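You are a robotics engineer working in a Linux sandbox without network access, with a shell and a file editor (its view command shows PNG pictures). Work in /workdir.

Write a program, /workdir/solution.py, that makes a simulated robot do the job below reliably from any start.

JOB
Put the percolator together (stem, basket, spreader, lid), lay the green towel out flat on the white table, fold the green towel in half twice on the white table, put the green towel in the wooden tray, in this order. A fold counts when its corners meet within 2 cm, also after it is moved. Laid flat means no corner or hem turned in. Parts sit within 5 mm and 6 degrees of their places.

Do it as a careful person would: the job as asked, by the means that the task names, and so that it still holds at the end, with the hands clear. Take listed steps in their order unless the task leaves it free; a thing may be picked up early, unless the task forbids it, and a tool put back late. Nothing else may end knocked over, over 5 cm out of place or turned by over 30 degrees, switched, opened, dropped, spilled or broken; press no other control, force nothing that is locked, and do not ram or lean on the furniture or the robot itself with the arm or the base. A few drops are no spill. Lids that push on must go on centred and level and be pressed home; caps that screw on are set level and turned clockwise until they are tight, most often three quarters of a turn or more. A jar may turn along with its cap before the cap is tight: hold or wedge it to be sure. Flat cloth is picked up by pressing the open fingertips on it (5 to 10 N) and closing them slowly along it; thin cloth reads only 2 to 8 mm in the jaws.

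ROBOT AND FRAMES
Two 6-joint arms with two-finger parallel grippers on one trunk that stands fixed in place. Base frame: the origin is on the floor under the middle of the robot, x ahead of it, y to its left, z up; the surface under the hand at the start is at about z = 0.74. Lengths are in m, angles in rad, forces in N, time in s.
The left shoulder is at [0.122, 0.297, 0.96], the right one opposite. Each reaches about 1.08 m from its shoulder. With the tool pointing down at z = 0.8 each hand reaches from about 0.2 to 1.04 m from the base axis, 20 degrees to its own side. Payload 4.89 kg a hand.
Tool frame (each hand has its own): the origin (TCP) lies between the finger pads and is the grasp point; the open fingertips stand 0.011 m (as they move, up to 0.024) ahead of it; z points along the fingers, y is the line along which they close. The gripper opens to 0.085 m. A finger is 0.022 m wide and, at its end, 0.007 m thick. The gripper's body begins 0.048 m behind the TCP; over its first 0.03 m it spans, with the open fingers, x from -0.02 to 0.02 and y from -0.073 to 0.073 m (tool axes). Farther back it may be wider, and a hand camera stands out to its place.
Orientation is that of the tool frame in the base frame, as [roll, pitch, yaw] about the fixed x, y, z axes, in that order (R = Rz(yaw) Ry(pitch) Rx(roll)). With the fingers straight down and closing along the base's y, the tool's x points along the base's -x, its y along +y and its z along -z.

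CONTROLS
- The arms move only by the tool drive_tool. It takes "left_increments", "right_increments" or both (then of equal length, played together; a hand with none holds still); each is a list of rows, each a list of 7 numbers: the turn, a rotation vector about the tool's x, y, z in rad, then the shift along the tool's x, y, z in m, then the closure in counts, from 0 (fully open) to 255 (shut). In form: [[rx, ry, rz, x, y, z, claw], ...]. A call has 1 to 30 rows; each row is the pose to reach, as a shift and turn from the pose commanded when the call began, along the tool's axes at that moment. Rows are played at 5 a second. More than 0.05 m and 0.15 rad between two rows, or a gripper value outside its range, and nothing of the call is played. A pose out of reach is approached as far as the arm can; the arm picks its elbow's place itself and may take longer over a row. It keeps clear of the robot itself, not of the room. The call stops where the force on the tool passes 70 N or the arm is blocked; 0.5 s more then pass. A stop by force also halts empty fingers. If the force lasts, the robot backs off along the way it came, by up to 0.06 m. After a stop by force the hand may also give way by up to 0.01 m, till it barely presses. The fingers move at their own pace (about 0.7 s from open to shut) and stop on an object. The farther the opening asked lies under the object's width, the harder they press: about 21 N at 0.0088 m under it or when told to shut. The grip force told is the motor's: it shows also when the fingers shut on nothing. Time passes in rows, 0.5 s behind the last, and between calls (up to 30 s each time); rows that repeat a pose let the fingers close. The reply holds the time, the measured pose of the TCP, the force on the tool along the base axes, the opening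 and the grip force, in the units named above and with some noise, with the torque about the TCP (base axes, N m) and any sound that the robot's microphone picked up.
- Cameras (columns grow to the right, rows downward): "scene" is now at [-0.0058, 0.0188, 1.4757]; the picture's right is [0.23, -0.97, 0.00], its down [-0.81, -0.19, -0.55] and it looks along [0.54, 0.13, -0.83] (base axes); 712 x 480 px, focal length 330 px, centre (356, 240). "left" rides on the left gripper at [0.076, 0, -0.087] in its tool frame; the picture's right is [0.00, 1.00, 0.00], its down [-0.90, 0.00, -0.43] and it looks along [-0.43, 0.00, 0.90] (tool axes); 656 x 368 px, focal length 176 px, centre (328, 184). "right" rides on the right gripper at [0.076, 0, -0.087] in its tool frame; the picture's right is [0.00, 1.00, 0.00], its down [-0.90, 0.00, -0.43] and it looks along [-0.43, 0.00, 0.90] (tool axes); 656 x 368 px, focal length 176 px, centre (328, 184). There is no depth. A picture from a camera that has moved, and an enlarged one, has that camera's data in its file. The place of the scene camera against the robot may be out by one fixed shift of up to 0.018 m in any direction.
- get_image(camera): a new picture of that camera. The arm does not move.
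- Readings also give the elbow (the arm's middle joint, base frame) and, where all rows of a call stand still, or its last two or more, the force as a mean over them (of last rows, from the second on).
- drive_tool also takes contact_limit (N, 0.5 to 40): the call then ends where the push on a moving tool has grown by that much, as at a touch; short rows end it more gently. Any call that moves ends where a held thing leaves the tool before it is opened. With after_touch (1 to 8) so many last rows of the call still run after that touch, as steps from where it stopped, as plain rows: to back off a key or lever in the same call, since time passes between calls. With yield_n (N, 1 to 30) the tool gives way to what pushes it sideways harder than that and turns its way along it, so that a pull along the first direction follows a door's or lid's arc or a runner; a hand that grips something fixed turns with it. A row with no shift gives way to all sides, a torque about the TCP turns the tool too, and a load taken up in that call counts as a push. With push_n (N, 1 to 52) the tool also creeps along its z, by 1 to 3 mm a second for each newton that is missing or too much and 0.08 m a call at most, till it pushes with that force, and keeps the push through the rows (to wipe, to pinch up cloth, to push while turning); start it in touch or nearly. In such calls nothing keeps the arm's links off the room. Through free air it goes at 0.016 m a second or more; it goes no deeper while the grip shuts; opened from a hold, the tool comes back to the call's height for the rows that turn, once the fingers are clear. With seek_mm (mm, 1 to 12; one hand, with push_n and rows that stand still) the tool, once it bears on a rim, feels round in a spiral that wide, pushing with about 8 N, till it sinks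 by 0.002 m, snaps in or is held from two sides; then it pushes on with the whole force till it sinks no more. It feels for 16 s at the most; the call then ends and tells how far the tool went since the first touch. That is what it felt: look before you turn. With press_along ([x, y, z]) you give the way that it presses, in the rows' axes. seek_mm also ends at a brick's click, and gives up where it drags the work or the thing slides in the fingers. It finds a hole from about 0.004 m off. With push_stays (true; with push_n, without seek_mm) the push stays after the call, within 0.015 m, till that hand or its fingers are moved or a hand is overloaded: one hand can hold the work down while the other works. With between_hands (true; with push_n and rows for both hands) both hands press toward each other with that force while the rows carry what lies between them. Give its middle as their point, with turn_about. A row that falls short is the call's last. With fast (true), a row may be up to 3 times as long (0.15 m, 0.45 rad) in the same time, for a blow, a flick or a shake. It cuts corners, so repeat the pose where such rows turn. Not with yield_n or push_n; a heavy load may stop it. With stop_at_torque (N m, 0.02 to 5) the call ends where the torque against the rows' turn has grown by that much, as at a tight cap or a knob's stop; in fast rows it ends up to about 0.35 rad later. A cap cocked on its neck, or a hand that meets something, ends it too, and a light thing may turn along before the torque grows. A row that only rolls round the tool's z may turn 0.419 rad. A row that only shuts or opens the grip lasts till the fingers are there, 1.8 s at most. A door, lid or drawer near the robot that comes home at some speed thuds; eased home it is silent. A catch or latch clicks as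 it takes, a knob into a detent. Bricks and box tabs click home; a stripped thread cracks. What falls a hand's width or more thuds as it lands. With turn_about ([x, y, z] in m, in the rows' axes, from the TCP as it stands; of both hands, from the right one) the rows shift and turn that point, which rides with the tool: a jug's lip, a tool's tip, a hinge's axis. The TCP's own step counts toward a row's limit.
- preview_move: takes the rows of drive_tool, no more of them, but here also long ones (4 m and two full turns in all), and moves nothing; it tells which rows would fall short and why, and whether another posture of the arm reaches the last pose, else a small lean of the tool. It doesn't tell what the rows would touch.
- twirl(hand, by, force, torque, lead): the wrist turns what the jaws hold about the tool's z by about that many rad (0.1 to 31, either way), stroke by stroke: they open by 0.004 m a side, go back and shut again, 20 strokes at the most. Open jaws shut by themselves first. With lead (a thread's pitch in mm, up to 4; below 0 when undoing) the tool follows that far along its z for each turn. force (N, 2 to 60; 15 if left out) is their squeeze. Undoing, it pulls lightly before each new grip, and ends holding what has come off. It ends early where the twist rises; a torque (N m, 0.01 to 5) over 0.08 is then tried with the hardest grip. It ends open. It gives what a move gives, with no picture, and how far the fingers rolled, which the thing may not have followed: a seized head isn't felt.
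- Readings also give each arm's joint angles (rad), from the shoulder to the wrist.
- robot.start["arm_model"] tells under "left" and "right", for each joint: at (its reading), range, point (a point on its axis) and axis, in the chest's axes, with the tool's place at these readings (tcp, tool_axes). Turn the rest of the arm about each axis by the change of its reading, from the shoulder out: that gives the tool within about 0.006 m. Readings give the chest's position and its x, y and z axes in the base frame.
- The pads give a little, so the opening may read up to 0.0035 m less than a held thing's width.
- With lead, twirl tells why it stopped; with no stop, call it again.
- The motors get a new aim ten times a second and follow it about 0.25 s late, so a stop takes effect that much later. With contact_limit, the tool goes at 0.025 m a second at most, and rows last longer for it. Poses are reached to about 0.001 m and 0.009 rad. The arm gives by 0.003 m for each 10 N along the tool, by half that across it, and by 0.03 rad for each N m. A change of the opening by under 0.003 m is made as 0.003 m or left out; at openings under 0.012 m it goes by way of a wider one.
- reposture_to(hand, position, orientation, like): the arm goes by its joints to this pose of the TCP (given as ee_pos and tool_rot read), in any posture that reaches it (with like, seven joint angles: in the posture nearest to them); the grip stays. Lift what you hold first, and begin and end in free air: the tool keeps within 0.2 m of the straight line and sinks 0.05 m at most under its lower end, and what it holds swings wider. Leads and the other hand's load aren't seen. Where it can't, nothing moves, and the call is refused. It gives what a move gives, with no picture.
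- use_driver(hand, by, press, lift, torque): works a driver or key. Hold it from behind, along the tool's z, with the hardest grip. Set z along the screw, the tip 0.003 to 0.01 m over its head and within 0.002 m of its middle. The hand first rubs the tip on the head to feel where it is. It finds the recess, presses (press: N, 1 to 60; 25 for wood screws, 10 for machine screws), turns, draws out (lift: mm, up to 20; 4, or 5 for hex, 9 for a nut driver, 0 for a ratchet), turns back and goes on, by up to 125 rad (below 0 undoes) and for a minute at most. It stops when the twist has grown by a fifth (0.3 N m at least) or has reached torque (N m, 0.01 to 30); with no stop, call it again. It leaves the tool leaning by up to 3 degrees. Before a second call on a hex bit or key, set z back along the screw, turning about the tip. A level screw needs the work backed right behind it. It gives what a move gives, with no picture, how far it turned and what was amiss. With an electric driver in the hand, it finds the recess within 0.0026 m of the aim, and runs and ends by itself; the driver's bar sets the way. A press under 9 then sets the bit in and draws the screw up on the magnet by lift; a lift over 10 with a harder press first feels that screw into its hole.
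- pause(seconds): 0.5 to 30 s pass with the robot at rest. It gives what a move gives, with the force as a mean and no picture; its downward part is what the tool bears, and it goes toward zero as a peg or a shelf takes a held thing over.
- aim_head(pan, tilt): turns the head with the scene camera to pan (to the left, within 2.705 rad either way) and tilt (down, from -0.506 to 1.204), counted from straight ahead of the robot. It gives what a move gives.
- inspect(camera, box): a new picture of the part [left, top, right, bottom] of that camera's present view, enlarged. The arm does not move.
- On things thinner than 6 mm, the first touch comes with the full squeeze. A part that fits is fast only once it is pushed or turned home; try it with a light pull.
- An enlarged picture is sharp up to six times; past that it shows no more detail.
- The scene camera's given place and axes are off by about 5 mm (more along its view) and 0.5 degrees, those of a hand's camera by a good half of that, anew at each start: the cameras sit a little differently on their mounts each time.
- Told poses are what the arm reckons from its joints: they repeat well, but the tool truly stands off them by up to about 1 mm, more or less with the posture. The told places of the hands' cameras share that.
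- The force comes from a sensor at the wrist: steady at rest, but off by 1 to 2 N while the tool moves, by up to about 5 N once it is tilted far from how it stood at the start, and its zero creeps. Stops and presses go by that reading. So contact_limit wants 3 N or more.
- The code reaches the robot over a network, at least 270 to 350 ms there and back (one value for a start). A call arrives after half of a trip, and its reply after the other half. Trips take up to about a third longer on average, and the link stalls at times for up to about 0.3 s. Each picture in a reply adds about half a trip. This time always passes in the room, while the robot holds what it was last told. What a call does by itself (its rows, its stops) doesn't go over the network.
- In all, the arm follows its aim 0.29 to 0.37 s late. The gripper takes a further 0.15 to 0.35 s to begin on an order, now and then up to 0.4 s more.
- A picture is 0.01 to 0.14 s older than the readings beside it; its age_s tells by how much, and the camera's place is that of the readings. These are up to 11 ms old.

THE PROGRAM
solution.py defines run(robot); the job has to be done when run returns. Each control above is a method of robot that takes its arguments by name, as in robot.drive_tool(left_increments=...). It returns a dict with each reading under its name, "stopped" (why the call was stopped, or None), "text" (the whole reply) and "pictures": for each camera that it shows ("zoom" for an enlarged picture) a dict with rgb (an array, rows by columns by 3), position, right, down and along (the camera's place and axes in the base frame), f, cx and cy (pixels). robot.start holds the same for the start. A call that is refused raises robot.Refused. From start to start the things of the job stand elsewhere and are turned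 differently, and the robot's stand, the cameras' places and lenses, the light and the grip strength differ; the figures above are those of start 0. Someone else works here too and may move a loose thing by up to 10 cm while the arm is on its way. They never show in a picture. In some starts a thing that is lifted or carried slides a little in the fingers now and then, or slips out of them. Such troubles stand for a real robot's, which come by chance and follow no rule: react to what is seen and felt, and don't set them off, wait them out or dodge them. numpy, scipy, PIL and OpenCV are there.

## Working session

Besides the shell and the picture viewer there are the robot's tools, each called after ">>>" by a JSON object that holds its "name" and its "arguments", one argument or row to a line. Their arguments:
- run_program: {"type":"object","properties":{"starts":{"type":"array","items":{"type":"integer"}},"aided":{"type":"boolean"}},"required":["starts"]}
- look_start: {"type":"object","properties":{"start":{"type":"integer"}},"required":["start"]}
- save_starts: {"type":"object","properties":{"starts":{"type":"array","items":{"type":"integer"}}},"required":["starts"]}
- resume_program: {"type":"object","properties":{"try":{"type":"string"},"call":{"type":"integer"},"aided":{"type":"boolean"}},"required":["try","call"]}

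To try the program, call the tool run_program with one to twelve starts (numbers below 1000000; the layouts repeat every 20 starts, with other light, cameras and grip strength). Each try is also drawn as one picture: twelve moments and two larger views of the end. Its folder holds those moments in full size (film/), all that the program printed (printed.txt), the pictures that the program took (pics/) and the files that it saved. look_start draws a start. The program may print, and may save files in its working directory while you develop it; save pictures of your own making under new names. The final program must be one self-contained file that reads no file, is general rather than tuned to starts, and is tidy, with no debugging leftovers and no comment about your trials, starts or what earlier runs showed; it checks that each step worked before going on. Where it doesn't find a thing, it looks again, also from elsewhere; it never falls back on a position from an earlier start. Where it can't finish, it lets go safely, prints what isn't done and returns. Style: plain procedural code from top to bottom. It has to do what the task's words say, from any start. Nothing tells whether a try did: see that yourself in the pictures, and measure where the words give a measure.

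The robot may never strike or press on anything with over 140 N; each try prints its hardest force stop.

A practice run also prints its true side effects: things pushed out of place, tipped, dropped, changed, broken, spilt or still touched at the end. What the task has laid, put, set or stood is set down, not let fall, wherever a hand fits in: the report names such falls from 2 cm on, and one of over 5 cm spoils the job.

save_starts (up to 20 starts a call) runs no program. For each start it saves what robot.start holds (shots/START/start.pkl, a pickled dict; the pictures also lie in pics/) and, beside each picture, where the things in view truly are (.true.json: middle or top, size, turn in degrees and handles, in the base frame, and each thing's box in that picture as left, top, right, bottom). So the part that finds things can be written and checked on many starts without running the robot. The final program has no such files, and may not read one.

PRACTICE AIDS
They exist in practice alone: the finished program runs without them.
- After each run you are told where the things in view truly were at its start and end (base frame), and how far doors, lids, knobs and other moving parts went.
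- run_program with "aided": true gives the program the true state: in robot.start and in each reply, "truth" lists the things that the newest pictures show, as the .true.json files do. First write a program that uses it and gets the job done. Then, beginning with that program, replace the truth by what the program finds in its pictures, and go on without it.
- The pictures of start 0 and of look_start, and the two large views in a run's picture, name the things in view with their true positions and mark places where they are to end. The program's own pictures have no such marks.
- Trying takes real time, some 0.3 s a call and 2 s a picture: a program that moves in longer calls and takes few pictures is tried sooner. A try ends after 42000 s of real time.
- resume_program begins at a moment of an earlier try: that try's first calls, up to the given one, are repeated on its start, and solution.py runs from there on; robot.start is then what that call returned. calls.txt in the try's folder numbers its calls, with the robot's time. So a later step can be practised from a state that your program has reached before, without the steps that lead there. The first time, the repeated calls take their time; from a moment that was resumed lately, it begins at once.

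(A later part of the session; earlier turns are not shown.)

```bash
cd /workdir && cat src/d_cloth_seeing.py src/f_flatten.py
```

```text
# ---------------------------------------------------------------- seeing the towel
# The towel is checked. Along two of its hems runs the edge of a green stripe; the other two are white.

LONG, SHORT, PERIOD, STRIPE = 0.459, 0.301, 0.04, 0.017
GREEN_HEM, WHITE_HEM = -0.003, 0.02  # from such a hem to the middle of the nearest stripe
FLAT, HALVED, QUARTERED = np.array([[LONG, SHORT], [0.298, 0.225], [0.225, 0.148]])
CELL = 0.002


def clear_of_things(xy):
    """How far points lie inside the bare part of the table."""
    return np.minimum(inset(S['table'], xy), -np.maximum(inset(S['board'], xy), inset(S['tray'], xy)))


def greenness(rgb):
    return np.log(rgb + 6) @ [-1, 1.6, -0.6]


def dye_map(pics, z=TABLE + 0.002):
    """A map of the towel's dye, each cell from the camera most nearly over it: 0 for white, 0.6 in a stripe, 1 where stripes cross."""
    dye, slant = 0.0, np.inf
    for pic in pics:
        rgb, seen, xy = plan_view(pic, S['table']['at'], TABLE_SIZE, CELL, z)
        seen &= inset(S['board'], xy) < -0.008
        hue = greenness(rgb)
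        hue = np.maximum(seen * (hue - np.median(hue[seen] if seen.any() else hue)), -0.03).astype(np.float32)
        ground = cv2.blur(cv2.morphologyEx(cv2.blur(hue, (5, 5)), cv2.MORPH_OPEN, np.ones((27, 27))), (15, 15))
        here_slant = np.where(seen, np.linalg.norm(xy - pic['position'][:2], axis=2), np.inf)
        dye, slant = np.where(here_slant < slant, hue - ground, dye), np.minimum(here_slant, slant)
    full = max(0.4, np.percentile(dye[dye > 0.1], 90)) if np.any(dye > 0.1) else 1.0
    dye = np.interp(dye / full, [0.06, 0.18, 0.35, 0.85], [0, 0.6, 0.7, 1]).astype(np.float32)
    _, patch = cv2.connectedComponents(cv2.dilate((dye > 0.4).astype(np.uint8), np.ones((11, 11))))
    crossings = np.bincount(patch[dye > 0.9], minlength=patch.max() + 1)
    dye *= crossings[patch] > max(30, 0.1 * crossings.max())
    covered = cv2.morphologyEx((dye > 0.35).astype(np.uint8), cv2.MORPH_CLOSE, cv2.getStructuringElement(cv2.MORPH_ELLIPSE, (19, 19)))
    return {'dye': dye, 'known': np.isfinite(slant), 'xy': xy, 'points': xy[dye > 0.45], 'spread': covered.sum() * CELL ** 2 / (LONG * SHORT)}


def dye_at(cloth, xy, layer='dye'):
    return sample(np.asarray(cloth[layer], np.float32), ((xy - cloth['xy'][0, 0]) / CELL + 0.5)[..., ::-1])


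def weave(a, b, firsts):
    """The dye at distances a and b inside two hems."""
    sa, sb = [np.clip((STRIPE / 2 - np.abs((t - first + PERIOD / 2) % PERIOD - PERIOD / 2)) / 0.004 + 0.5, 0, 1) for t, first in zip((a, b), firsts)]
    return (np.clip(np.minimum(a, b) / 0.004 + 0.5, 0, 1) * (0.6 * (sa + sb) - 0.2 * sa * sb)).astype(np.float32)


def find_corners(cloth, least=0.55):
    """Corners that lie open on the table, best first. Seen from a corner, the cloth lies left of its first hem."""
    points = cloth['points']
    if len(points) < 20:
        return []
    t = np.arange(-14, 29) * CELL
    a, b = np.meshgrid(t, t, indexing='ij')
    weight = (np.exp(-(a * a + b * b) / (2 * 0.03 ** 2)) * np.where(np.minimum(a, b) < 0, 2, 1)).astype(np.float32)
    models = [weave(a, b, (i, j)) for i in (GREEN_HEM, WHITE_HEM) for j in (GREEN_HEM, WHITE_HEM)]
    rough = []
    for turn in np.radians(np.arange(0, 360, 6)):
        U = np.array([heading(turn), perp(heading(turn))])
        spans = [np.arange(along.min() - 0.06, along.max() + 0.07, CELL) for along in (points @ U.T).T]
        grid = np.dstack(np.meshgrid(*spans, indexing='ij')) @ U
        dye = dye_at(cloth, grid)
        power = cv2.matchTemplate(dye * dye, weight, cv2.TM_CCORR)
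        for kind, model in enumerate(models):
            score = (2 * cv2.matchTemplate(dye, weight * model, cv2.TM_CCORR) - power) / (weight * model ** 2).sum()
            rows, cols = np.nonzero((score == cv2.dilate(score, np.ones((15, 15)))) & (score > 0.25))
            rough += [(score[r, c], kind, grid[r + 14, c + 14], turn) for r, c in zip(rows, cols)]
    tried, found = [], []
    for rigid, kind, at, turn in sorted(rough, key=lambda r: -r[0]):
        if len(tried) < 30 and all(k != kind or apart(at, p) > 0.012 for k, p in tried):
            tried.append((kind, at))
            scale = np.sqrt(weight / (weight * models[kind] ** 2).sum())

            def misses(x):
                u, v = x[4] * heading(x[2]), x[5] * heading(x[3])
                gaps = scale * (dye_at(cloth, at + 0.03 * x[:2] + a[..., None] * u + b[..., None] * v) - models[kind])
                return np.append(gaps, 0.35 * np.array([x[3] - x[2] - QUARTER, x[4] - 1, x[5] - 1, 2 * max(0, x[4] - 1), 2 * max(0, x[5] - 1)]))
            best = least_squares(lambda x: misses(x + [-1, -1, turn - 1, turn + QUARTER - 1, 0, 0]), np.ones(6), diff_step=0.02, max_nfev=12)
            x = best.x + [-1, -1, turn - 1, turn + QUARTER - 1, 0, 0]
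            found.append({'at': at + 0.03 * x[:2], 'hems': [heading(x[2]), heading(x[3])], 'score': 0.6 * (1 - 2 * best.cost) + 0.4 * rigid})
    corners = []
    for corner in sorted(found, key=lambda c: -c['score']):
        seen = dye_at(cloth, corner['at'] + 0.015 * np.mgrid[-1:2, -1:2].T, 'known').mean() > 0.85
        if seen and corner['score'] > least and all(apart(corner['at'], c['at']) > 0.035 for c in corners):
            corners.append(corner)
    return corners


def far_tip(cloth, origin):
    """The cloth's farthest end from a point, told like a corner; for where no corner lies open."""
    points = cloth['points']
    end = points[np.linalg.norm(points - origin, axis=1).argmax()]
    inward = bearing(points[np.linalg.norm(points - end, axis=1) < 0.06].mean(0) - end)
    return {'at': end, 'hems': [heading(inward - 0.4), heading(inward + 0.4)], 'score': 0.5}


def soft(image, width):
    return cv2.GaussianBlur(np.asarray(image, np.float32), (0, 0), width / CELL)


def whole_weaves(size):
    """The four ways that the towel can look when it lies in this size, with a border of 2 cm."""
    a, b = np.meshgrid(*[np.arange(-0.02, side + 0.021, CELL) for side in size], indexing='ij')
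    within = np.clip(np.minimum(size[0] - a, size[1] - b) / 0.004 + 0.5, 0, 1).astype(np.float32)
    return [within * weave(a, b, (i, j)) for i in (GREEN_HEM, size[0] - GREEN_HEM) for j in (GREEN_HEM, size[1] - GREEN_HEM)]


def fit_sheet(cloth):
    """Lays the whole towel's weave onto the map. Gives its rectangle, with its 'corners', counter-clockwise from the near right
    one, and the 'flaws' at twenty points along the hem from each of them: over 1 where something is turned in."""
    middle, _, rough = cv2.minAreaRect(cloth['points'].astype(np.float32))
    wide = np.dstack(np.meshgrid(*[np.arange(-0.08, size + 0.081, CELL) - size / 2 for size in (LONG, SHORT)], indexing='ij'))
    models, best = whole_weaves(FLAT), (-1,)
    for turn in wrap(2 * np.radians(rough + np.add.outer([0, 90], np.arange(-12, 13, 2)))).ravel() / 2:
        U = np.array([heading(turn), perp(heading(turn))])
        grid = middle + 0.985 * wide @ U
        for model in models:
            _, score, _, (col, row) = cv2.minMaxLoc(cv2.matchTemplate(dye_at(cloth, grid), model, cv2.TM_CCOEFF_NORMED))
            best = max(best, (score, model, U, grid[row:row + model.shape[0], col:col + model.shape[1]]), key=lambda t: t[0])
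    _, model, U, place = best
    slopes = np.gradient(soft(model, 0.004), CELL)
    for width in np.geomspace(0.07, 0.018, 16):
        gap = soft(model - dye_at(cloth, place), 0.004)
        place = place + np.dstack([soft(g * gap, width) / (soft(g * g, width) + 60) for g in slopes]) @ U
    dye = dye_at(cloth, place)
    found = np.minimum(cv2.dilate(dye, np.ones((3, 3))), model)
    ends = np.array([[0, 0], [LONG, 0], [LONG, SHORT], [0, SHORT]])
    rim = ends[:, None] + np.linspace(0, 1, 21)[:-1, None] * (np.roll(ends, -1, 0) - ends)[:, None]
    cells = ((rim + 0.02) / CELL + 0.5)[..., ::-1]
    tips, hems = [sample(1 - (soft(found, width) + 0.005) / (soft(model, width) + 0.005), cells) for width in (0.006, 0.011)]
    rim = sample(place.astype(np.float32), cells)
    short = np.array([LONG, SHORT] * 2) - np.linalg.norm(np.roll(rim[:, 0], -1, 0) - rim[:, 0], axis=1)
    flaws = np.maximum(hems / 0.55, np.maximum(short, np.roll(short, 1))[:, None] / 0.025 * (np.arange(20) == 0))
    flaws[:, 0] = np.maximum(flaws[:, 0], tips[:, 0] / 0.68)
    dbg_sheet(rim, tips, hems, short)
    return {'at': rim[::2, 10].mean(0), 'turn': bearing(rim[2, 10] - rim[0, 10]) - QUARTER, 'size': FLAT, 'corners': rim[:, 0], 'flaws': flaws, 'cloth': cloth}


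def first_stripes(box, i):
    """How far the stripes on top lie from a corner of the towel's outline, along its longer side and along its shorter one."""
    ways = np.array([unit(box['corners'][i ^ k] - box['corners'][i]) for k in (1, 3)])
    patch = np.mgrid[0.02:0.099:CELL, 0.01:0.049:CELL].T
    waves = [(dye_at(box['cloth'], box['corners'][i] + patch @ w) * np.exp(2j * np.pi * patch[..., 0] / PERIOD)).mean() for w in (ways, ways[::-1])]
    return np.angle(waves) / (2 * np.pi) * PERIOD


def find_end(cloth, size, at, turn, cells):
    """Finds the last cells of an end of the towel, lying in this size, that faces about this way, with its hem's middle near a point.
    Gives that middle, the ways outward and to the left, as long as the cloth lies stretched, and how well it fits."""
    local = np.dstack(np.meshgrid(np.arange(-0.02, size[0] + 0.021, CELL)[-cells:] - size[0], np.arange(-0.02, size[1] + 0.021, CELL) - size[1] / 2, indexing='ij'))
    wide, models, best = np.pad(local, ((25, 25), (25, 25), (0, 0)), 'reflect', reflect_type='odd'), whole_weaves(size), (-1,)
    for t in turn + np.radians(np.arange(-16, 17, 2)):
        for U in (np.array([0.985 * heading(t), stretched * perp(heading(t))]) for stretched in (0.94, 0.985)):
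            for model in models:
                _, score, _, (col, row) = cv2.minMaxLoc(cv2.matchTemplate(dye_at(cloth, at + wide @ U), model[-cells:], cv2.TM_CCOEFF_NORMED))
                best = max(best, (score, at + (np.array([row, col]) - 25) * CELL @ U, U, model[-cells:]), key=lambda b: b[0])
    _, at, U, model = best

    def changed(x):
        return at + 0.05 * (x[:2] - 1), U + 0.4 * (x[2:].reshape(2, 2) - 1)

    def misses(x):
        middle, ways = changed(x)
        return soft((dye_at(cloth, middle + local @ ways) - model) * dye_at(cloth, at + local @ U, 'known'), 0.003).ravel()
    at, U = changed(least_squares(misses, np.ones(6), diff_step=0.01, max_nfev=15).x)
    return at, U[0], U[1], np.corrcoef(dye_at(cloth, at + local @ U).ravel(), model.ravel())[0, 1]


# ---------------------------------------------------------------- laying the towel flat

INSET_ALONG, INSET_ACROSS = 0.032, 0.011  # where a corner is pinched: along one hem, and in from it
DRAG = 0.15  # how far the towel is drawn toward the robot before the first fold


def room_at_hem(sheet):
    """The least room for taking the towel's near hem, beginning with either hand, and for laying it down at the far one."""
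    corners, u = sheet['corners'], heading(sheet['turn'])
    steps = [{h: (edge_pose(SIDE[h], corners[i] - s * u, 0.02, u, lean), 0) for h, i in zip(HANDS, ends)} for ends, s, lean in (((3, 0), DRAG - 0.02, -0.1), ((2, 1), DRAG, 0.25))]
    for hand in HANDS:
        _, there, back = hem_taking(sheet, hand)
        steps += there[::3] + back[::3]
    return min(room_for(steps), room_round(corners))


def room_round(corners):
    return clear_of_things(np.linspace(corners, np.roll(corners, 1, 0), 8)).min() - 0.01


def find_work_place():
    """Notes the middle of the bare lane between the board and the tray, and the spot where the flat towel is handled best."""
    edges = [S[k]['at'][1] - side * np.abs(heading(S[k]['turn'])[::-1]) @ S[k]['size'] / 2 for k, side in (('board', 1), ('tray', -1))]
    S['middle'] = np.array([max(0.55, S['table']['at'][0] - 0.15), np.mean(edges)])
    spots = np.mgrid[0.73:0.77:0.015, -0.06:0.04:0.015, 0:1].reshape(3, -1).T + [0, S['middle'][1], 0]
    S['spot'] = max(spots, key=lambda spot: room_at_hem(lying(FLAT, spot)))[:2]


def look_at_towel(near, height=0.002):
    """The dye map from both hands' cameras, side by side over the towel, which is first looked for near this point."""
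    z, radius = 1.1, 0.22
    for _ in range(4):
        spots = {h: np.array([near[0], S['middle'][1] + SIDE[h] * 0.12]) for h in HANDS}
        bring({h: camera_over(h, spots[h], z, SIDE[h] * QUARTER) for h in HANDS})
        cloth = dye_map([picture(h, np.append(spots[h] + [0, SIDE[h] * 0.04], TABLE), radius) for h in HANDS], TABLE + height)
        if len(cloth['points']) < 1500:
            near, z, radius = S['middle'], 1.2, 0.5
        elif z > 1.1 or abs(cloth['points'][:, 0].mean() - near[0]) > 0.1:
            near, z, radius = cloth['points'].mean(0), 1.1, 0.22
        else:
            return cloth
    raise Unfinished('the towel was not found on the table')


def corner_pinches(hand, cloth, corner, lengthwise, free=room_beside):
    """The poses for pinching a corner along either hem, each with its worth: more along the long hem, which runs about
    lengthwise, and less where the arm is cramped or other cloth lies by that hem."""
    pinches = []
    for along, across in (corner['hems'], corner['hems'][::-1]):
        xy, point = corner['at'] + INSET_ALONG * along + INSET_ACROSS * across, bearing(-along - across)
        outside = -np.sign(perp(along) @ across) * perp(along)
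        crowded = dye_at(cloth, corner['at'] + np.mgrid[0.02:0.075:12j, 0.008:0.024:5j].T @ [along, outside]).mean()
        worth = corner['score'] + 0.12 * ((along - across) @ lengthwise > 0) - min(crowded, 0.15) - 10 * np.clip(0.035 - clear_of_things(xy), 0, 0.03)
        for yaw in wrap(bearing(along) + QUARTER * np.array([-1, 1])):
            q = max((pointing(xy, 0.005, yaw, lean * heading(yaw)) for lean in (0, -0.14, 0.14, -0.28, 0.28)), key=lambda p: min(0.025, free(hand, p)))
            cramped = 10 * max(0, 0.02 - free(hand, q)) + 0.02 * abs(yaw - SIDE[hand] * 0.5) + 0.05 * max(0, abs(yaw + wrap(SIDE[hand] * QUARTER - point)) - 2.2)
            if free(hand, q) > 0.003 and inset(S['tray'], xy) < -0.045:
                pinches.append({'worth': worth - cramped - 0.2 * np.hypot(*q[4:]), 'hand': hand, 'pose': q, 'point': point, 'score': corner['score']})
    return pinches


def trail_out(hand, way):
    """Lets the towel hang from one hand, and draws it out on the table for the other one."""
    base = np.array([0.06, -0.42 * SIDE[hand]])

    def wish(middles, way):
        far = [np.linalg.norm(middles + s * heading(way) - base, axis=1) for s in (-0.25, 0.0)]
        return 10 * np.maximum(0, np.maximum(*far) - 0.82) + 10 * np.maximum(0, 0.36 - far[0]) + 0.3 * (1 - SIDE[hand] * math.sin(way)) + 3 * max(0, -SIDE[hand] * math.sin(way))
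    return lay([present_hold([hand], way)], 0.5, 0.2, wish, 0.015)


def in_the_middle(middles, way):
    far = np.hypot(middles[:, 0] - 0.06 * math.cos(way) - 0.06, np.abs(middles[:, 1] - 0.06 * math.sin(way)) + 0.42)
    return 0.5 * np.linalg.norm(middles - S['middle'], axis=1) + 5 * np.maximum(0, far - 0.8) + 0.3 * abs(math.sin(way)) + 0.1 * math.cos(way) + 0.1


def onto_the_spot(middles, way):
    return 3 * np.linalg.norm(middles + [0.02, 0] - S['spot'], axis=1) + 3 * abs(wrap(way))


def hang_out(pinches):
    """With these pinches in the hands, draws the towel taut and lays it down: onto its spot if no more than a short hem runs
    between them. Gives the way that it was laid, or None, and the span between the hands."""
    line = unit(tip('left')[:2] - tip('right')[:2])
    hold = present_hold(HANDS, bearing(line) - QUARTER)
    outward = {h: wrap(bearing(SIDE[h] * line) - p['point'] + p['pose'][3] - here(h)[3]) for h, p in pinches.items()}
    hold['hands'] = {h: (beside, yaw + np.clip(outward[h], -0.8, 0.8)) for h, (beside, yaw) in hold['hands'].items()}
    hold, span = stretch(hold)
    if not has_cloth(*HANDS) or not 0.15 < span < 0.545:
        return None, span
    if span < SHORT:
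        return lay([hold, reverse(hold)], LONG - 0.045, SHORT, onto_the_spot, 0.008), span
    return lay([hold, reverse(hold)], SHORT - 0.045, SHORT, in_the_middle, 0.05), span


def next_pinch(hand, way, spot):
    """Looks at the towel that the other hand has drawn out this way, alone or (with a spot to look at) together with this one.
    Gives the best pinch at a corner that it trails, or None."""
    held, alone = tip(other(hand))[:2], spot is None
    spot = held - 0.36 * heading(way) if alone else spot
    bring({hand: camera_over(hand, spot, 1.12, SIDE[hand] * QUARTER, room_beside)})
    cloth = dye_map([picture(hand, np.append(spot, TABLE), 0.25 if alone else 0.33)])
    if len(cloth['points']) < 500:
        return None
    end, corners = far_tip(cloth, held), find_corners(cloth)
    dbg_corners(cloth, corners + [end])
    if alone:
        corners = [c for c in corners + [end] if apart(c['at'], end['at']) < 0.025 and apart(end['at'], held) > 0.3]
    else:
        corners = [dict(c, score=c['score'] + 0.2 * (apart(c['at'], held) < 0.31)) for c in corners
                   if c['score'] > 0.62 and (held - c['at']) @ heading(way) > 0.07 and apart(c['at'], held) > 0.19]
    pinches = [p for c in corners for p in corner_pinches(hand, cloth, c, (held - c['at']) * (apart(c['at'], held) - 0.31))]
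    return max(pinches, key=lambda p: p['worth'], default=None)


def open_by_corners(cloth):
    """Takes the towel hand over hand till it is laid down by a short hem. Drawn out by any point, it trails a corner; laid down
    by these two, it trails that corner's neighbours. Of two opposite corners, the one that lay more open is kept."""
    corners = find_corners(cloth)[:4] + [far_tip(cloth, S['middle'] + 0.5 * heading(a)) for a in np.arange(4) * QUARTER]
    dbg_corners(cloth, corners)
    pinches = [p for h in HANDS for c in corners for p in corner_pinches(h, cloth, c, (cloth['points'].mean(0) - c['at']) * (cloth['spread'] > 0.45), room)]
    if not pinches:
        raise Unfinished('the towel lies out of reach')
    best, spot = max(pinches, key=lambda p: p['worth'] - 0.02 * SIDE[p['hand']]), None
    dbg('  first', best)
    held, hand = {best['hand']: best}, other(best['hand'])
    park(hand)
    way = trail_out(best['hand'], best['point']) if take_hold(best['hand'], best['pose']) else None
    for _ in range(4):
        held[hand] = way is not None and next_pinch(hand, way, spot)
        dbg('  next', held[hand])
        if not (held[hand] and take_hold(hand, held[hand]['pose'])):
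            return
        way, span = hang_out(held)
        if way is not None and span < SHORT:
            open_out({h: heading(way) for h in HANDS}, 0.045)
        if way is None or span < SHORT:
            return
        hand = min(HANDS, key=lambda h: held[h]['score']) if span > LONG else other(hand)
        spot = 0.4 * tip(hand)[:2] + 0.6 * tip(other(hand))[:2] - 0.15 * heading(way)
        put_down([hand])


def find_near_hem(cloth):
    """The towel as it would lie if it were all as flat as its near hem; None unless that hem lies open."""
    points = cloth['points']
    at, _, right, fit = find_end(cloth, FLAT, points[points[:, 0] < points[:, 0].min() + 0.09].mean(0) - [0.03, 0], np.pi, 55)
    corners = at + np.outer(CORNERS[:, 0] > 0, LONG * perp(unit(right))) - np.outer(CORNERS[:, 1], SHORT / 2 * right)
    dbg('  near hem', fit, corners[0], corners[3])
    return {'at': corners.mean(0), 'turn': bearing(perp(right)), 'size': FLAT, 'corners': corners, 'cloth': cloth} if fit > 0.88 else None


def lay_again(way):
    """Lets the towel hang by the hem that the hands hold, and lays it down toward the robot (way -1) or, end for end, away from it (way 1)."""
    half, u = apart(tip('left'), tip('right')) / 2, np.array([1.0, 0.0])

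    def laying(middle):
        end = middle + way * (LONG / 2 - 0.021) * u
        return [{h: easy_edge_pose(h, end + [-way * s, SIDE[h] * half], height, u, -way * np.interp(s, [0, 0.3], [0.3, 0])) for h in HANDS}
                for s, height in lay_profile(LONG - 0.021, 0.014)]

    def cost(middle):
        keys, corners = laying(middle), middle + CORNERS * [LONG / 2 - 0.06, SHORT / 2]
        off = {h: shifted(q, [0.02 * way]) for h, q in keys[-1].items()}
        return apart(middle, S['spot']) - 10 * min(0.018, room_round(corners), *(margin(key) for key in (keys[0], keys[3], off)))
    middle = min(np.mgrid[0.56:0.71:0.02, -0.06:0.061:0.03].reshape(2, -1).T + [0, S['middle'][1]], key=cost)
    keys = laying(middle)
    dbg('  lay again', way, middle, min(margin(key) for key in keys))
    if follow(keys[:1], step=0.03, turn=0.1, hold=5) and follow(keys[1:], step=0.025, turn=0.1, hold=1) and has_cloth(*HANDS):
        let_slip(way * u)
        dbg_scene('again')
        slide({'at': middle, 'turn': 0, 'size': FLAT}, [[*S['spot'], 0]], 0.045, 0.12)


def smooth(corners, i, layers, rolled=False):
    """Strokes a corner outward, so that a tip that curls up is laid down; one that is rolled in is first unrolled."""
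    out = unit(unit(corners[i] - corners[i - 1]) + unit(corners[i] - corners[i - 3]))
    stroke = [(-0.055, 0.025), (-0.05, 0.001 + 0.002 * layers), (0.02, 0.001 + 0.002 * layers), (0.02, 0.05)]
    if rolled:
        stroke[:0] = [(-0.07, 0.03), (-0.065, 0.004), (-0.032, 0.004), (0.0, 0.024), (0.0, 0.04), (-0.05, 0.04), (-0.045, 0.01), (0.015, 0.01), (0.015, 0.035), (-0.05, 0.035)]
    ways = [(h, [reaching(h, corners[i] + s * out, height, yaw, 0.53) for s, height in stroke]) for h in HANDS for yaw in (-QUARTER, QUARTER)]
    hand, keys = max(ways, key=lambda t: min(0.025, *(room(t[0], q) for q in t[1])) + 0.005 * SIDE[t[0]] * out[1] - 0.001 * SIDE[t[0]] * t[1][0][3])
    keys = [shifted(q, np.abs(axes(q)[2]) @ [0.011, 0.007, 0] * UP) for q in keys]
    if min(room_beside(hand, q) for q in keys) < 0.02:
        park(other(hand))
    if min(room_beside(hand, q) for q in keys) > 0 and clear_of_things(corners[i] + 0.02 * out) > 0.015 and bring({hand: at_height(keys[0], TABLE + 0.08)}, 0.0):
        move({hand: keys}, step=0.012)
        dbg_snap(hand, 'smoothed')


def lay_flat():
    """Works on the towel till it lies flat on its spot with nothing turned in. Gives its rectangle."""
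    near, laid, smoothed = S['middle'], 0, False
    for _ in range(20):
        cloth = look_at_towel(near)
        dbg('LOOK', _, '#%d' % S['n'], 'spread', cloth['spread'])
        near, sheet = S['spot'], cloth['spread'] > 0.55 and find_near_hem(cloth)
        if sheet and cloth['spread'] > 0.88:
            sheet = fit_sheet(cloth)
        flawed = sheet['flaws'] > 1 + 0.3 * (laid > 2) if sheet and 'flaws' in sheet else np.ones((4, 20), bool)
        if not sheet or laid > 4:
            open_by_corners(cloth)
            laid, smoothed = 0, False
        elif room_at_hem(sheet) < min(0.005, room_at_hem(lying(FLAT, np.append(S['spot'], 0))) - 0.015):
            slide(sheet, [[*S['spot'], 0]], 0.045, 0.12)
        elif smoothed and not flawed.any():
            return sheet
        elif laid and not smoothed and not flawed[:, 5:16].any():
            for i in np.argsort(-np.maximum(sheet['flaws'][:, 0], 0.6), kind='stable'):
                smooth(sheet['corners'], i, 1, sheet['flaws'][i, 0] > 1)
            smoothed = True
        elif take_hem(sheet, 'left'):
            lay_again(1 if smoothed or laid == 2 else -1)
            laid, smoothed = laid + 1, False
        put_down()
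    raise Unfinished('the towel does not lie flat')
```

```bash
cd /workdir && cat src/e_cloth_moves.py
```

```text
# ---------------------------------------------------------------- handling cloth
# A hold tells how the cloth is carried: 'way' is the bearing along which it would be laid down, with the cloth
# trailing behind; 'hands' gives each hand's distance to the left of that line, and its yaw counted from it.

SHUT = fingertips(0)


def pointing(xy, height, yaw, lean):
    """The pose with the shut fingertips this high over a point."""
    q = pose(xy, TABLE + height, yaw, lean)
    return shifted(q, -SHUT * axes(q)[:, 2])


def reaching(hand, xy, height, yaw, most=1.3):
    """The pose with the shut fingertips this high over a point, leaning no more than the arm needs."""
    outward, best = unit(xy - np.array([0.06, 0.42 * SIDE[hand]])), (-9, None)
    for lean in np.arange(0, most + 0.01, 0.13):
        q = pointing(xy, height, yaw, lean * outward * (1 if apart(xy, [0.06, 0.42 * SIDE[hand]]) > 0.45 else -1))
        best = max(best, (room(hand, q), q), key=lambda b: b[0])
        if best[0] >= 0.025:
            break
    return best[1]


def tip(hand):
    return here(hand)[:3] + SHUT * axes(here(hand))[:, 2]


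def holding(hold, middle, height, way, most=1.3):
    """The hands' poses in a hold, as far as their wrists can roll."""
    poses = {}
    for h, (beside, yaw) in hold['hands'].items():
        xy = middle + beside * perp(heading(way))
        swing = arm_points(h, pose(xy, TABLE))[4]
        poses[h] = reaching(h, xy, height, np.clip(way + yaw, swing - 2.85, swing + 2.85) if abs(way + yaw - swing) < 3.7 else way + yaw, most)
    return poses


def present_hold(hands, way):
    middle = np.mean([tip(h)[:2] for h in hands], 0)
    return {'way': way, 'middle': middle, 'hands': {h: ((tip(h)[:2] - middle) @ perp(heading(way)), here(h)[3] - way) for h in hands}}


def reverse(hold):
    return dict(hold, way=hold['way'] + np.pi, hands={h: (-beside, yaw - np.pi) for h, (beside, yaw) in hold['hands'].items()})


def lay_profile(length, last):
    """Distances still to go and heights, for laying down cloth that hangs this long: it brushes the table, and is then paid out."""
    rest = (length - 0.047 - last) / 0.88
    steps = [(rest + 0.14, length + 0.02), (rest + 0.12, length), (rest + 0.06, length - 0.017), (rest, length - 0.047)]
    return steps + [(rest * t, last + 0.88 * rest * t) for t in (0.67, 0.33, 0)]


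def plan_lay(holds, length, width, wish, last):
    """The best of these holds, with the way and the end point for laying cloth on the bare table, and the poses that do it.
    wish gives a further cost for the laid cloth's middle and way."""
    profile, options = lay_profile(length, last), []
    widest = max(width, *(2 * abs(beside) for beside, _ in holds[0]['hands'].values()))
    ends = np.mgrid[0.3:0.95:0.025, -0.5:0.6:0.02].reshape(2, -1).T
    along, across = [t.reshape(-1, 1) for t in np.mgrid[0:1:9j, -0.5:0.5:7j]]
    for way in np.arange(24) * np.pi / 12:
        u = heading(way)
        clear = clear_of_things(ends[:, None] + across * width * perp(u) + (0.035 - along * (length + 0.035)) * u).min(1)
        swept = ends[:, None] + across * widest * perp(u) - along * profile[0][0] * u
        off = np.minimum(np.linalg.norm(swept - S['pot'][:2], axis=2) - 0.1, inset(S['table'], swept) - 0.01).min(1)
        cost = 30 * np.maximum(0, 0.025 - clear) + 30 * np.maximum(0, -off) + 2 * np.maximum(0, -clear_of_things(swept).min(1)) + wish(ends - length / 2 * u, way)
        for hold in holds:
            turn = wrap(way - hold['way'])
            options += [(cost[k] + 0.03 * abs(turn), hold, hold['way'] + turn, ends[k]) for k in np.argsort(cost)[:60:4]]
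    best = (np.inf,)
    for cost, hold, way, end in sorted(options, key=lambda o: o[0]):
        if cost >= best[0]:
            break
        start, keys = end - profile[0][0] * heading(way), []
        steps = [(end - s * heading(way), height, way, 1.3 if s else 0.53) for s, height in profile]
        steps[:0] = [(hold['middle'] + t * (start - hold['middle']), profile[0][1], hold['way'] + t * (way - hold['way'])) for t in (0.2, 0.4, 0.6, 0.8)]
        for step in steps[::-1]:
            keys.insert(0, holding(hold, *step))
            cost += 30 * max(0, 0.02 - margin(keys[0])) + (0.02 if keys[1:] else 0.5) * max(np.hypot(*q[4:]) for q in keys[0].values())
            if cost >= best[0]:
                break
        else:
            best = (cost, keys, end, way)
    return best


def routes_to(goals):
    """Ways for empty hands to reach their poses, the plainest first: together, one after the other, or after backing away from each other."""
    high, rest = [{h: at_height(q, max(q[2], 1.0)) for h, q in poses.items()} for poses in (goals, {h: here(h) for h in goals})]
    yield from ([goals], [rest, high, goals])
    aside, orders = {h: parking(h) for h in goals}, (HANDS, HANDS[::-1])
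    for steps in ([high, high], [aside, high, high], [aside, aside, high, high]):
        yield from ([rest] + [{h: step[h]} for h, step in zip(2 * order, steps) if h in goals] + [goals] for order in orders)
    for k, d in enumerate(np.random.default_rng(0).uniform([-0.35, -0.25, 0], [0.1, 0.25, 0.12], (400, 2, 3))):
        order = [h for h in orders[k % 2] if h in goals]
        yield [{h: shifted(here(h), back)} for h, back in zip(order, d[:1 + (k > 150)])] + [{h: aside[h]} for h in order] + [high, goals]


def bring(goals, width=0.085):
    """Takes empty hands to their poses by a way that keeps them clear. True if they arrived."""
    low = {h: at_height(here(h), TABLE + 0.12) for h in goals if here(h)[2] < TABLE + 0.12}
    if low and margin(low) > -0.008:
        move(low)
    most, best = -0.008, None
    for k, legs in enumerate(routes_to(goals)):
        now, least, keys = {h: here(h) for h in goals}, 0.015, []
        for leg in legs:
            for t in np.arange(1, 9 if leg is not goals else 8) / 8:
                least = min(least, margin({**now, **{h: now[h] + t * (q - now[h]) for h, q in leg.items()}})) if least > most else least
            keys.append(now := {**now, **leg})
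        if least > most:
            most, best = least, keys
        if most >= (0.015 if k < 7 else 0.002):
            break
    return bool(best) and follow(best, width=width)


def press(hands, force):
    """Lets the fingertips sink from just over the cloth till they bear on it. Gives the push that then reads as this force."""
    idle = {h: np.clip(S['last'][h + '_force'][2], -2, 2) for h in hands}
    push = float(force + max(idle.values()))
    for _ in range(4):
        move({h: here(h) for h in hands}, hold=4, push_n=min(push, 9))
        dbg('    press', push, *[(h, idle[h], S['last'][h + '_force'][2], '%.4f' % here(h)[2]) for h in hands])
        if all(S['last'][h + '_force'][2] > min(push, 9) - 2 for h in hands):
            break
    return push


def pinch(hand, q, width, force, floor=TABLE, toward=(0.0, 0.0)):
    """Presses the open fingertips on the cloth and closes them slowly along it; the finger on the side toward stays where it is."""
    if move({hand: [at_height(q, floor + 0.07), at_height(q, floor + fingertips(width) + 0.005)]}, width=width, step=0.025):
        force = press([hand], force)
        for _ in range(4):
            if play({hand: [(shifted(here(hand), (width - w) / 2 * np.array(toward)), w) for w in (*np.arange(width, 0.019, -0.0065), 0.016)]}, push_n=force):
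                break
            width = opening(hand)
        for _ in range(2):
            if move({hand: shifted(here(hand), 0.3 * opening(hand) * np.array(toward))}, width=0.0, push_n=force):
                break
    dbg_pinched([hand])


def has_cloth(*hands):
    return all(0.0012 < opening(h) < 0.025 for h in hands)


def open_out(ways, width):
    """Lets go just over the table, each hand giving way so that its pleat opens toward that side."""
    play({h: [(jaws_over(pointing(tip(h)[:2] + 0.3 * w * way, 0.002 + 0.008 * np.hypot(*here(h)[4:]), here(h)[3], here(h)[4:]), w, UP), w) for w in np.linspace(0, width, 6)]
          for h, way in ways.items()})
    move({h: shifted(here(h), 0.08 * UP) for h in ways})


def jaws_over(q, width, kept=1.0):
    """For a leaning hand, the pose with the jaws this wide that keeps the lower fingertip, along the kept axes, where it is with them shut."""
    _, y, z = axes(q).T
    return shifted(q, kept * (width / 2 * y * np.sign(y[2]) + (SHUT - fingertips(width)) * z))


def slip_off(hand):
    """If a leaning hand is shut, opens it low down, and draws its lower finger out from under the cloth."""
    if S['width'][hand] < 0.012:
        if tip(hand)[2] > TABLE + 0.04:
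            move({hand: shifted(here(hand), (TABLE + 0.02 + 0.02 * (clear_of_things(tip(hand)[:2]) < 0.04) - tip(hand)[2]) * UP)}, step=0.02)
        play({hand: [(jaws_over(here(hand), w), w) for w in (0, 0.015, 0.03, 0.03)]})
        move({hand: [shifted(here(hand), [*(-s * unit(here(hand)[4:])), z]) for s, z in ((0.035, 0.012), (0.05, 0.08))]}, step=0.015)


def follow(keys, **options):
    return move({h: [key[h] for key in keys] for h in keys[0]}, **options)


def lay(holds, length, width, wish, last):
    """Lifts the held cloth till it hangs, carries it to a free place and lays it down. Gives the way it was laid, or None."""
    cost, keys, end, way = plan_lay(holds, length, width, wish, last)
    dbg('  lay', cost, 'end', end, 'way', way, 'margin', min(margin(key) for key in keys))
    if min(margin(key) for key in keys) > 0 and follow(keys[:5], step=0.035, turn=0.1, hold=4) and has_cloth(*keys[0]):
        dbg_scene('hanging')
        if follow(keys[5:], step=0.025, turn=0.1, hold=1) and has_cloth(*keys[0]):
            dbg_scene('laid')
            return way
    return None


def put_down(hands=HANDS):
    """Lowers whatever these hands hold onto the table and lets go."""
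    hands = [h for h in hands if S['width'][h] < 0.012]
    if hands:
        low = {h: reaching(h, tip(h)[:2], 0.02 + 0.03 * (clear_of_things(tip(h)[:2]) < 0.04), here(h)[3]) for h in hands}
        move(next((key for key in ({h: q + t * (here(h) - q) for h, q in low.items()} for t in np.arange(0, 1, 0.1)) if margin(key) > 0), {h: here(h) for h in hands}), step=0.03)
        move({h: here(h) for h in hands}, width=0.05, hold=2)
        move({h: shifted(here(h), 0.1 * UP) for h in hands})


def stretch(hold):
    """Draws the two hands apart till the cloth between them is taut. Gives the hold as it then is."""
    def spread(span):
        return dict(hold, hands={h: (math.copysign(span / 2, beside), yaw) for h, (beside, yaw) in hold['hands'].items()})
    span = apart(tip('left')[:2], tip('right')[:2])
    spots = [(S['middle'] + [dx, 0], hold['way'] + turn) for turn in np.radians(np.arange(-90, 91, 15)) for dx in (0, -0.05, 0.05)]

    def cost(middle, way):
        steps = [(span, hold['middle'] + t * (middle - hold['middle']), hold['way'] + t * (way - hold['way'])) for t in (0.5, 1)] + [(0.53, middle, way)]
        return abs(way - hold['way']) + apart(middle, S['middle']) + 100 * sum(max(0, 0.025 - margin(holding(spread(d), m, 0.2, w, 0.4))) for d, m, w in steps)
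    middle, way = min(spots, key=lambda spot: cost(*spot))
    keys = [holding(hold, hold['middle'] + t * (middle - hold['middle']), height, hold['way'] + t * (way - hold['way']), 0.4) for t, height in ((0, 0.1), (0.5, 0.2), (1, 0.2))]
    if min(margin(key) for key in keys) < -0.005 or not follow(keys, step=0.03, turn=0.1, hold=2):
        return hold, 0.0
    dbg_scene('slack')
    move(holding(spread(0.55), middle, 0.2, way, 0.4), step=0.005, contact_limit=3)
    span = apart(tip('left')[:2], tip('right')[:2])
    dbg('  taut', span, S['last']['left_force'], S['last']['right_force'], '%.4f %.4f' % (opening('left'), opening('right')))
    dbg_scene('taut')
    return dict(spread(span - 0.012), middle=middle, way=way), span


def placed(point, stop):
    """Where a point, given in a rectangle's own axes, lies with the rectangle at [x, y, turn]."""
    return stop[:2] + np.asarray(point) @ np.array([heading(stop[2]), perp(heading(stop[2]))])


def lying(size, stop):
    """A rectangle at [x, y, turn], with its corners counter-clockwise from the near right one."""
    return {'at': stop[:2], 'turn': stop[2], 'size': size, 'corners': placed(CORNERS * size / 2, stop)}


def between(stops):
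    """A way through these stops, [x, y, turn] each, in short steps."""
    steps = [np.linspace(a, b, math.ceil(max(apart(a[:2], b[:2]) / 0.06, abs(a[2] - b[2]) / 0.16, 0.1)) + 1)[1:] for a, b in zip(stops, stops[1:])]
    return np.concatenate([stops[:1], *steps])


def push_along(keys, width):
    """Presses the fingertips lightly on the cloth and takes it along through these poses. True if they got there."""
    if min(margin(key) for key in keys) < 0 or not bring({h: at_height(q, TABLE + 0.08) for h, q in keys[0].items()}, width):
        return False
    move({h: shifted(q, 0.005 * UP) for h, q in keys[0].items()}, step=0.02)
    push = press(list(keys[0]), 4.5)
    arrived = follow([{h: at_height(q, here(h)[2]) for h, q in key.items()} for key in keys[1:]], step=0.015, turn=0.08, hold=1, push_n=push)
    move({h: shifted(here(h), 0.06 * UP) for h in keys[0]})
    return arrived


def slide(box, stops, keep_in, lead=0.0):
    """Slides flat cloth through these stops under the fingertips of both hands, which stand about this far ahead of its middle. True if it got there."""
    path, options = between(np.array([[*box['at'], box['turn']], *stops])), []
    ahead = lead * heading(bearing(path[-1] - path[0]) - box['turn']) * [1, 0]
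    for middle in np.mgrid[-0.12:0.13:0.03, -0.09:0.1:0.03].reshape(2, -1).T:
        for half in (r * heading(a) for r in (0.08, 0.1, 0.13, 0.16) for a in np.arange(16) * np.pi / 8):
            if np.all(np.abs(middle) + np.abs(half) < box['size'] / 2 - keep_in):
                options += [(1.5 * apart(middle, ahead) - np.linalg.norm(half) + 0.01 * abs(yaw), middle, half, yaw) for yaw in (0, -QUARTER)]
    best, level = (np.inf,), (path[:, 2].min() + path[:, 2].max()) / 2
    for cost, middle, half, yaw in sorted(options, key=lambda o: o[0]):
        keys = [{h: pose(placed(middle + SIDE[h] * half, stop), TABLE + SHUT + 0.001, stop[2] - level + SIDE[h] * yaw) for h in HANDS} for stop in path]
        for key in keys[-1:] + keys[::3] + keys[1::3] + keys[2::3]:
            if cost < best[0]:
                cost += 30 * max(0, 0.015 - margin(key), *(0.03 - inset(S['table'], q[:2]) for q in key.values())) + 5 * max(0, 0.08 + key['right'][1] - key['left'][1])
        best = min(best, (cost, keys), key=lambda b: b[0])
    cost, keys = best
    dbg('  slide', cost, path[0], *stops, 'hands', *[keys[0][h][:4] for h in HANDS])
    return push_along(keys, 0.0)


def shift(box, at, turn, keep_in):
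    """Slides flat cloth to a place and turn, turning it where it has room. Gives its rectangle, or None."""
    rim = np.concatenate([rectangle(box['size'])[0][::12, :2], box['size'] / 2 * CORNERS])

    def cost(spot):
        swept = np.array([placed(rim, stop) for stop in between(np.array([[*box['at'], box['turn']], [*spot, box['turn']], [*spot, turn], [*at, turn]]))])
        return apart(spot, box['at']) + apart(spot, at) + 30 * np.maximum(0, 0.012 - clear_of_things(swept)).max(1).sum()
    spot = min((S['middle'] * [0, 1] + d for d in np.mgrid[0.5:0.79:0.02, -0.06:0.061:0.01].reshape(2, -1).T), key=cost)
    turns = np.linspace(box['turn'], turn, 2 + (abs(turn - box['turn']) > 1.9))
    for step in turns[1:]:
        if not slide(box, [[*spot, box['turn']], [*spot, step]] + [[*at, turn]] * int(step == turns[-1]), keep_in):
            return None
        box = dict(box, at=spot, turn=step)
    return dict(box, at=np.array(at))


def other(hand):
    return HANDS[hand == 'left']


def still_there(hand, cloth, xy):
    """Whether the cloth under the hand still lies as it did in the map."""
    now = dye_map([picture(hand, np.append(xy, TABLE), 0.1)])
    patch = xy + np.mgrid[-0.06:0.06:41j, -0.06:0.06:41j].T
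    seen = (dye_at(now, patch, 'known') > 0.99) & (dye_at(cloth, patch, 'known') > 0.99)
    new = dye_at(now, patch)[seen]
    alike = max((new * old).sum() / (0.5 * (new * new + old * old).sum() + 1e-6) for old in (dye_at(cloth, patch + d)[seen] for d in 0.003 * np.mgrid[-1:2, -1:2].reshape(2, -1).T))
    dbg('  still there', alike, seen.mean())
    return alike > 0.75


def take_hold(hand, q, cloth=None):
    """Pinches at this pose; with a map, only if the cloth still lies so. True if the hand then holds cloth."""
    if not bring({hand: at_height(q, TABLE + 0.11)}) or cloth and not still_there(hand, cloth, q[:2]):
        return False
    for width, force in ((0.045, 7), (0.06, 10)):
        pinch(hand, q, width, force)
        move({hand: shifted(here(hand), 0.012 * UP)})
        if has_cloth(hand):
            return True
        set_jaws(hand, width)
    return False
```

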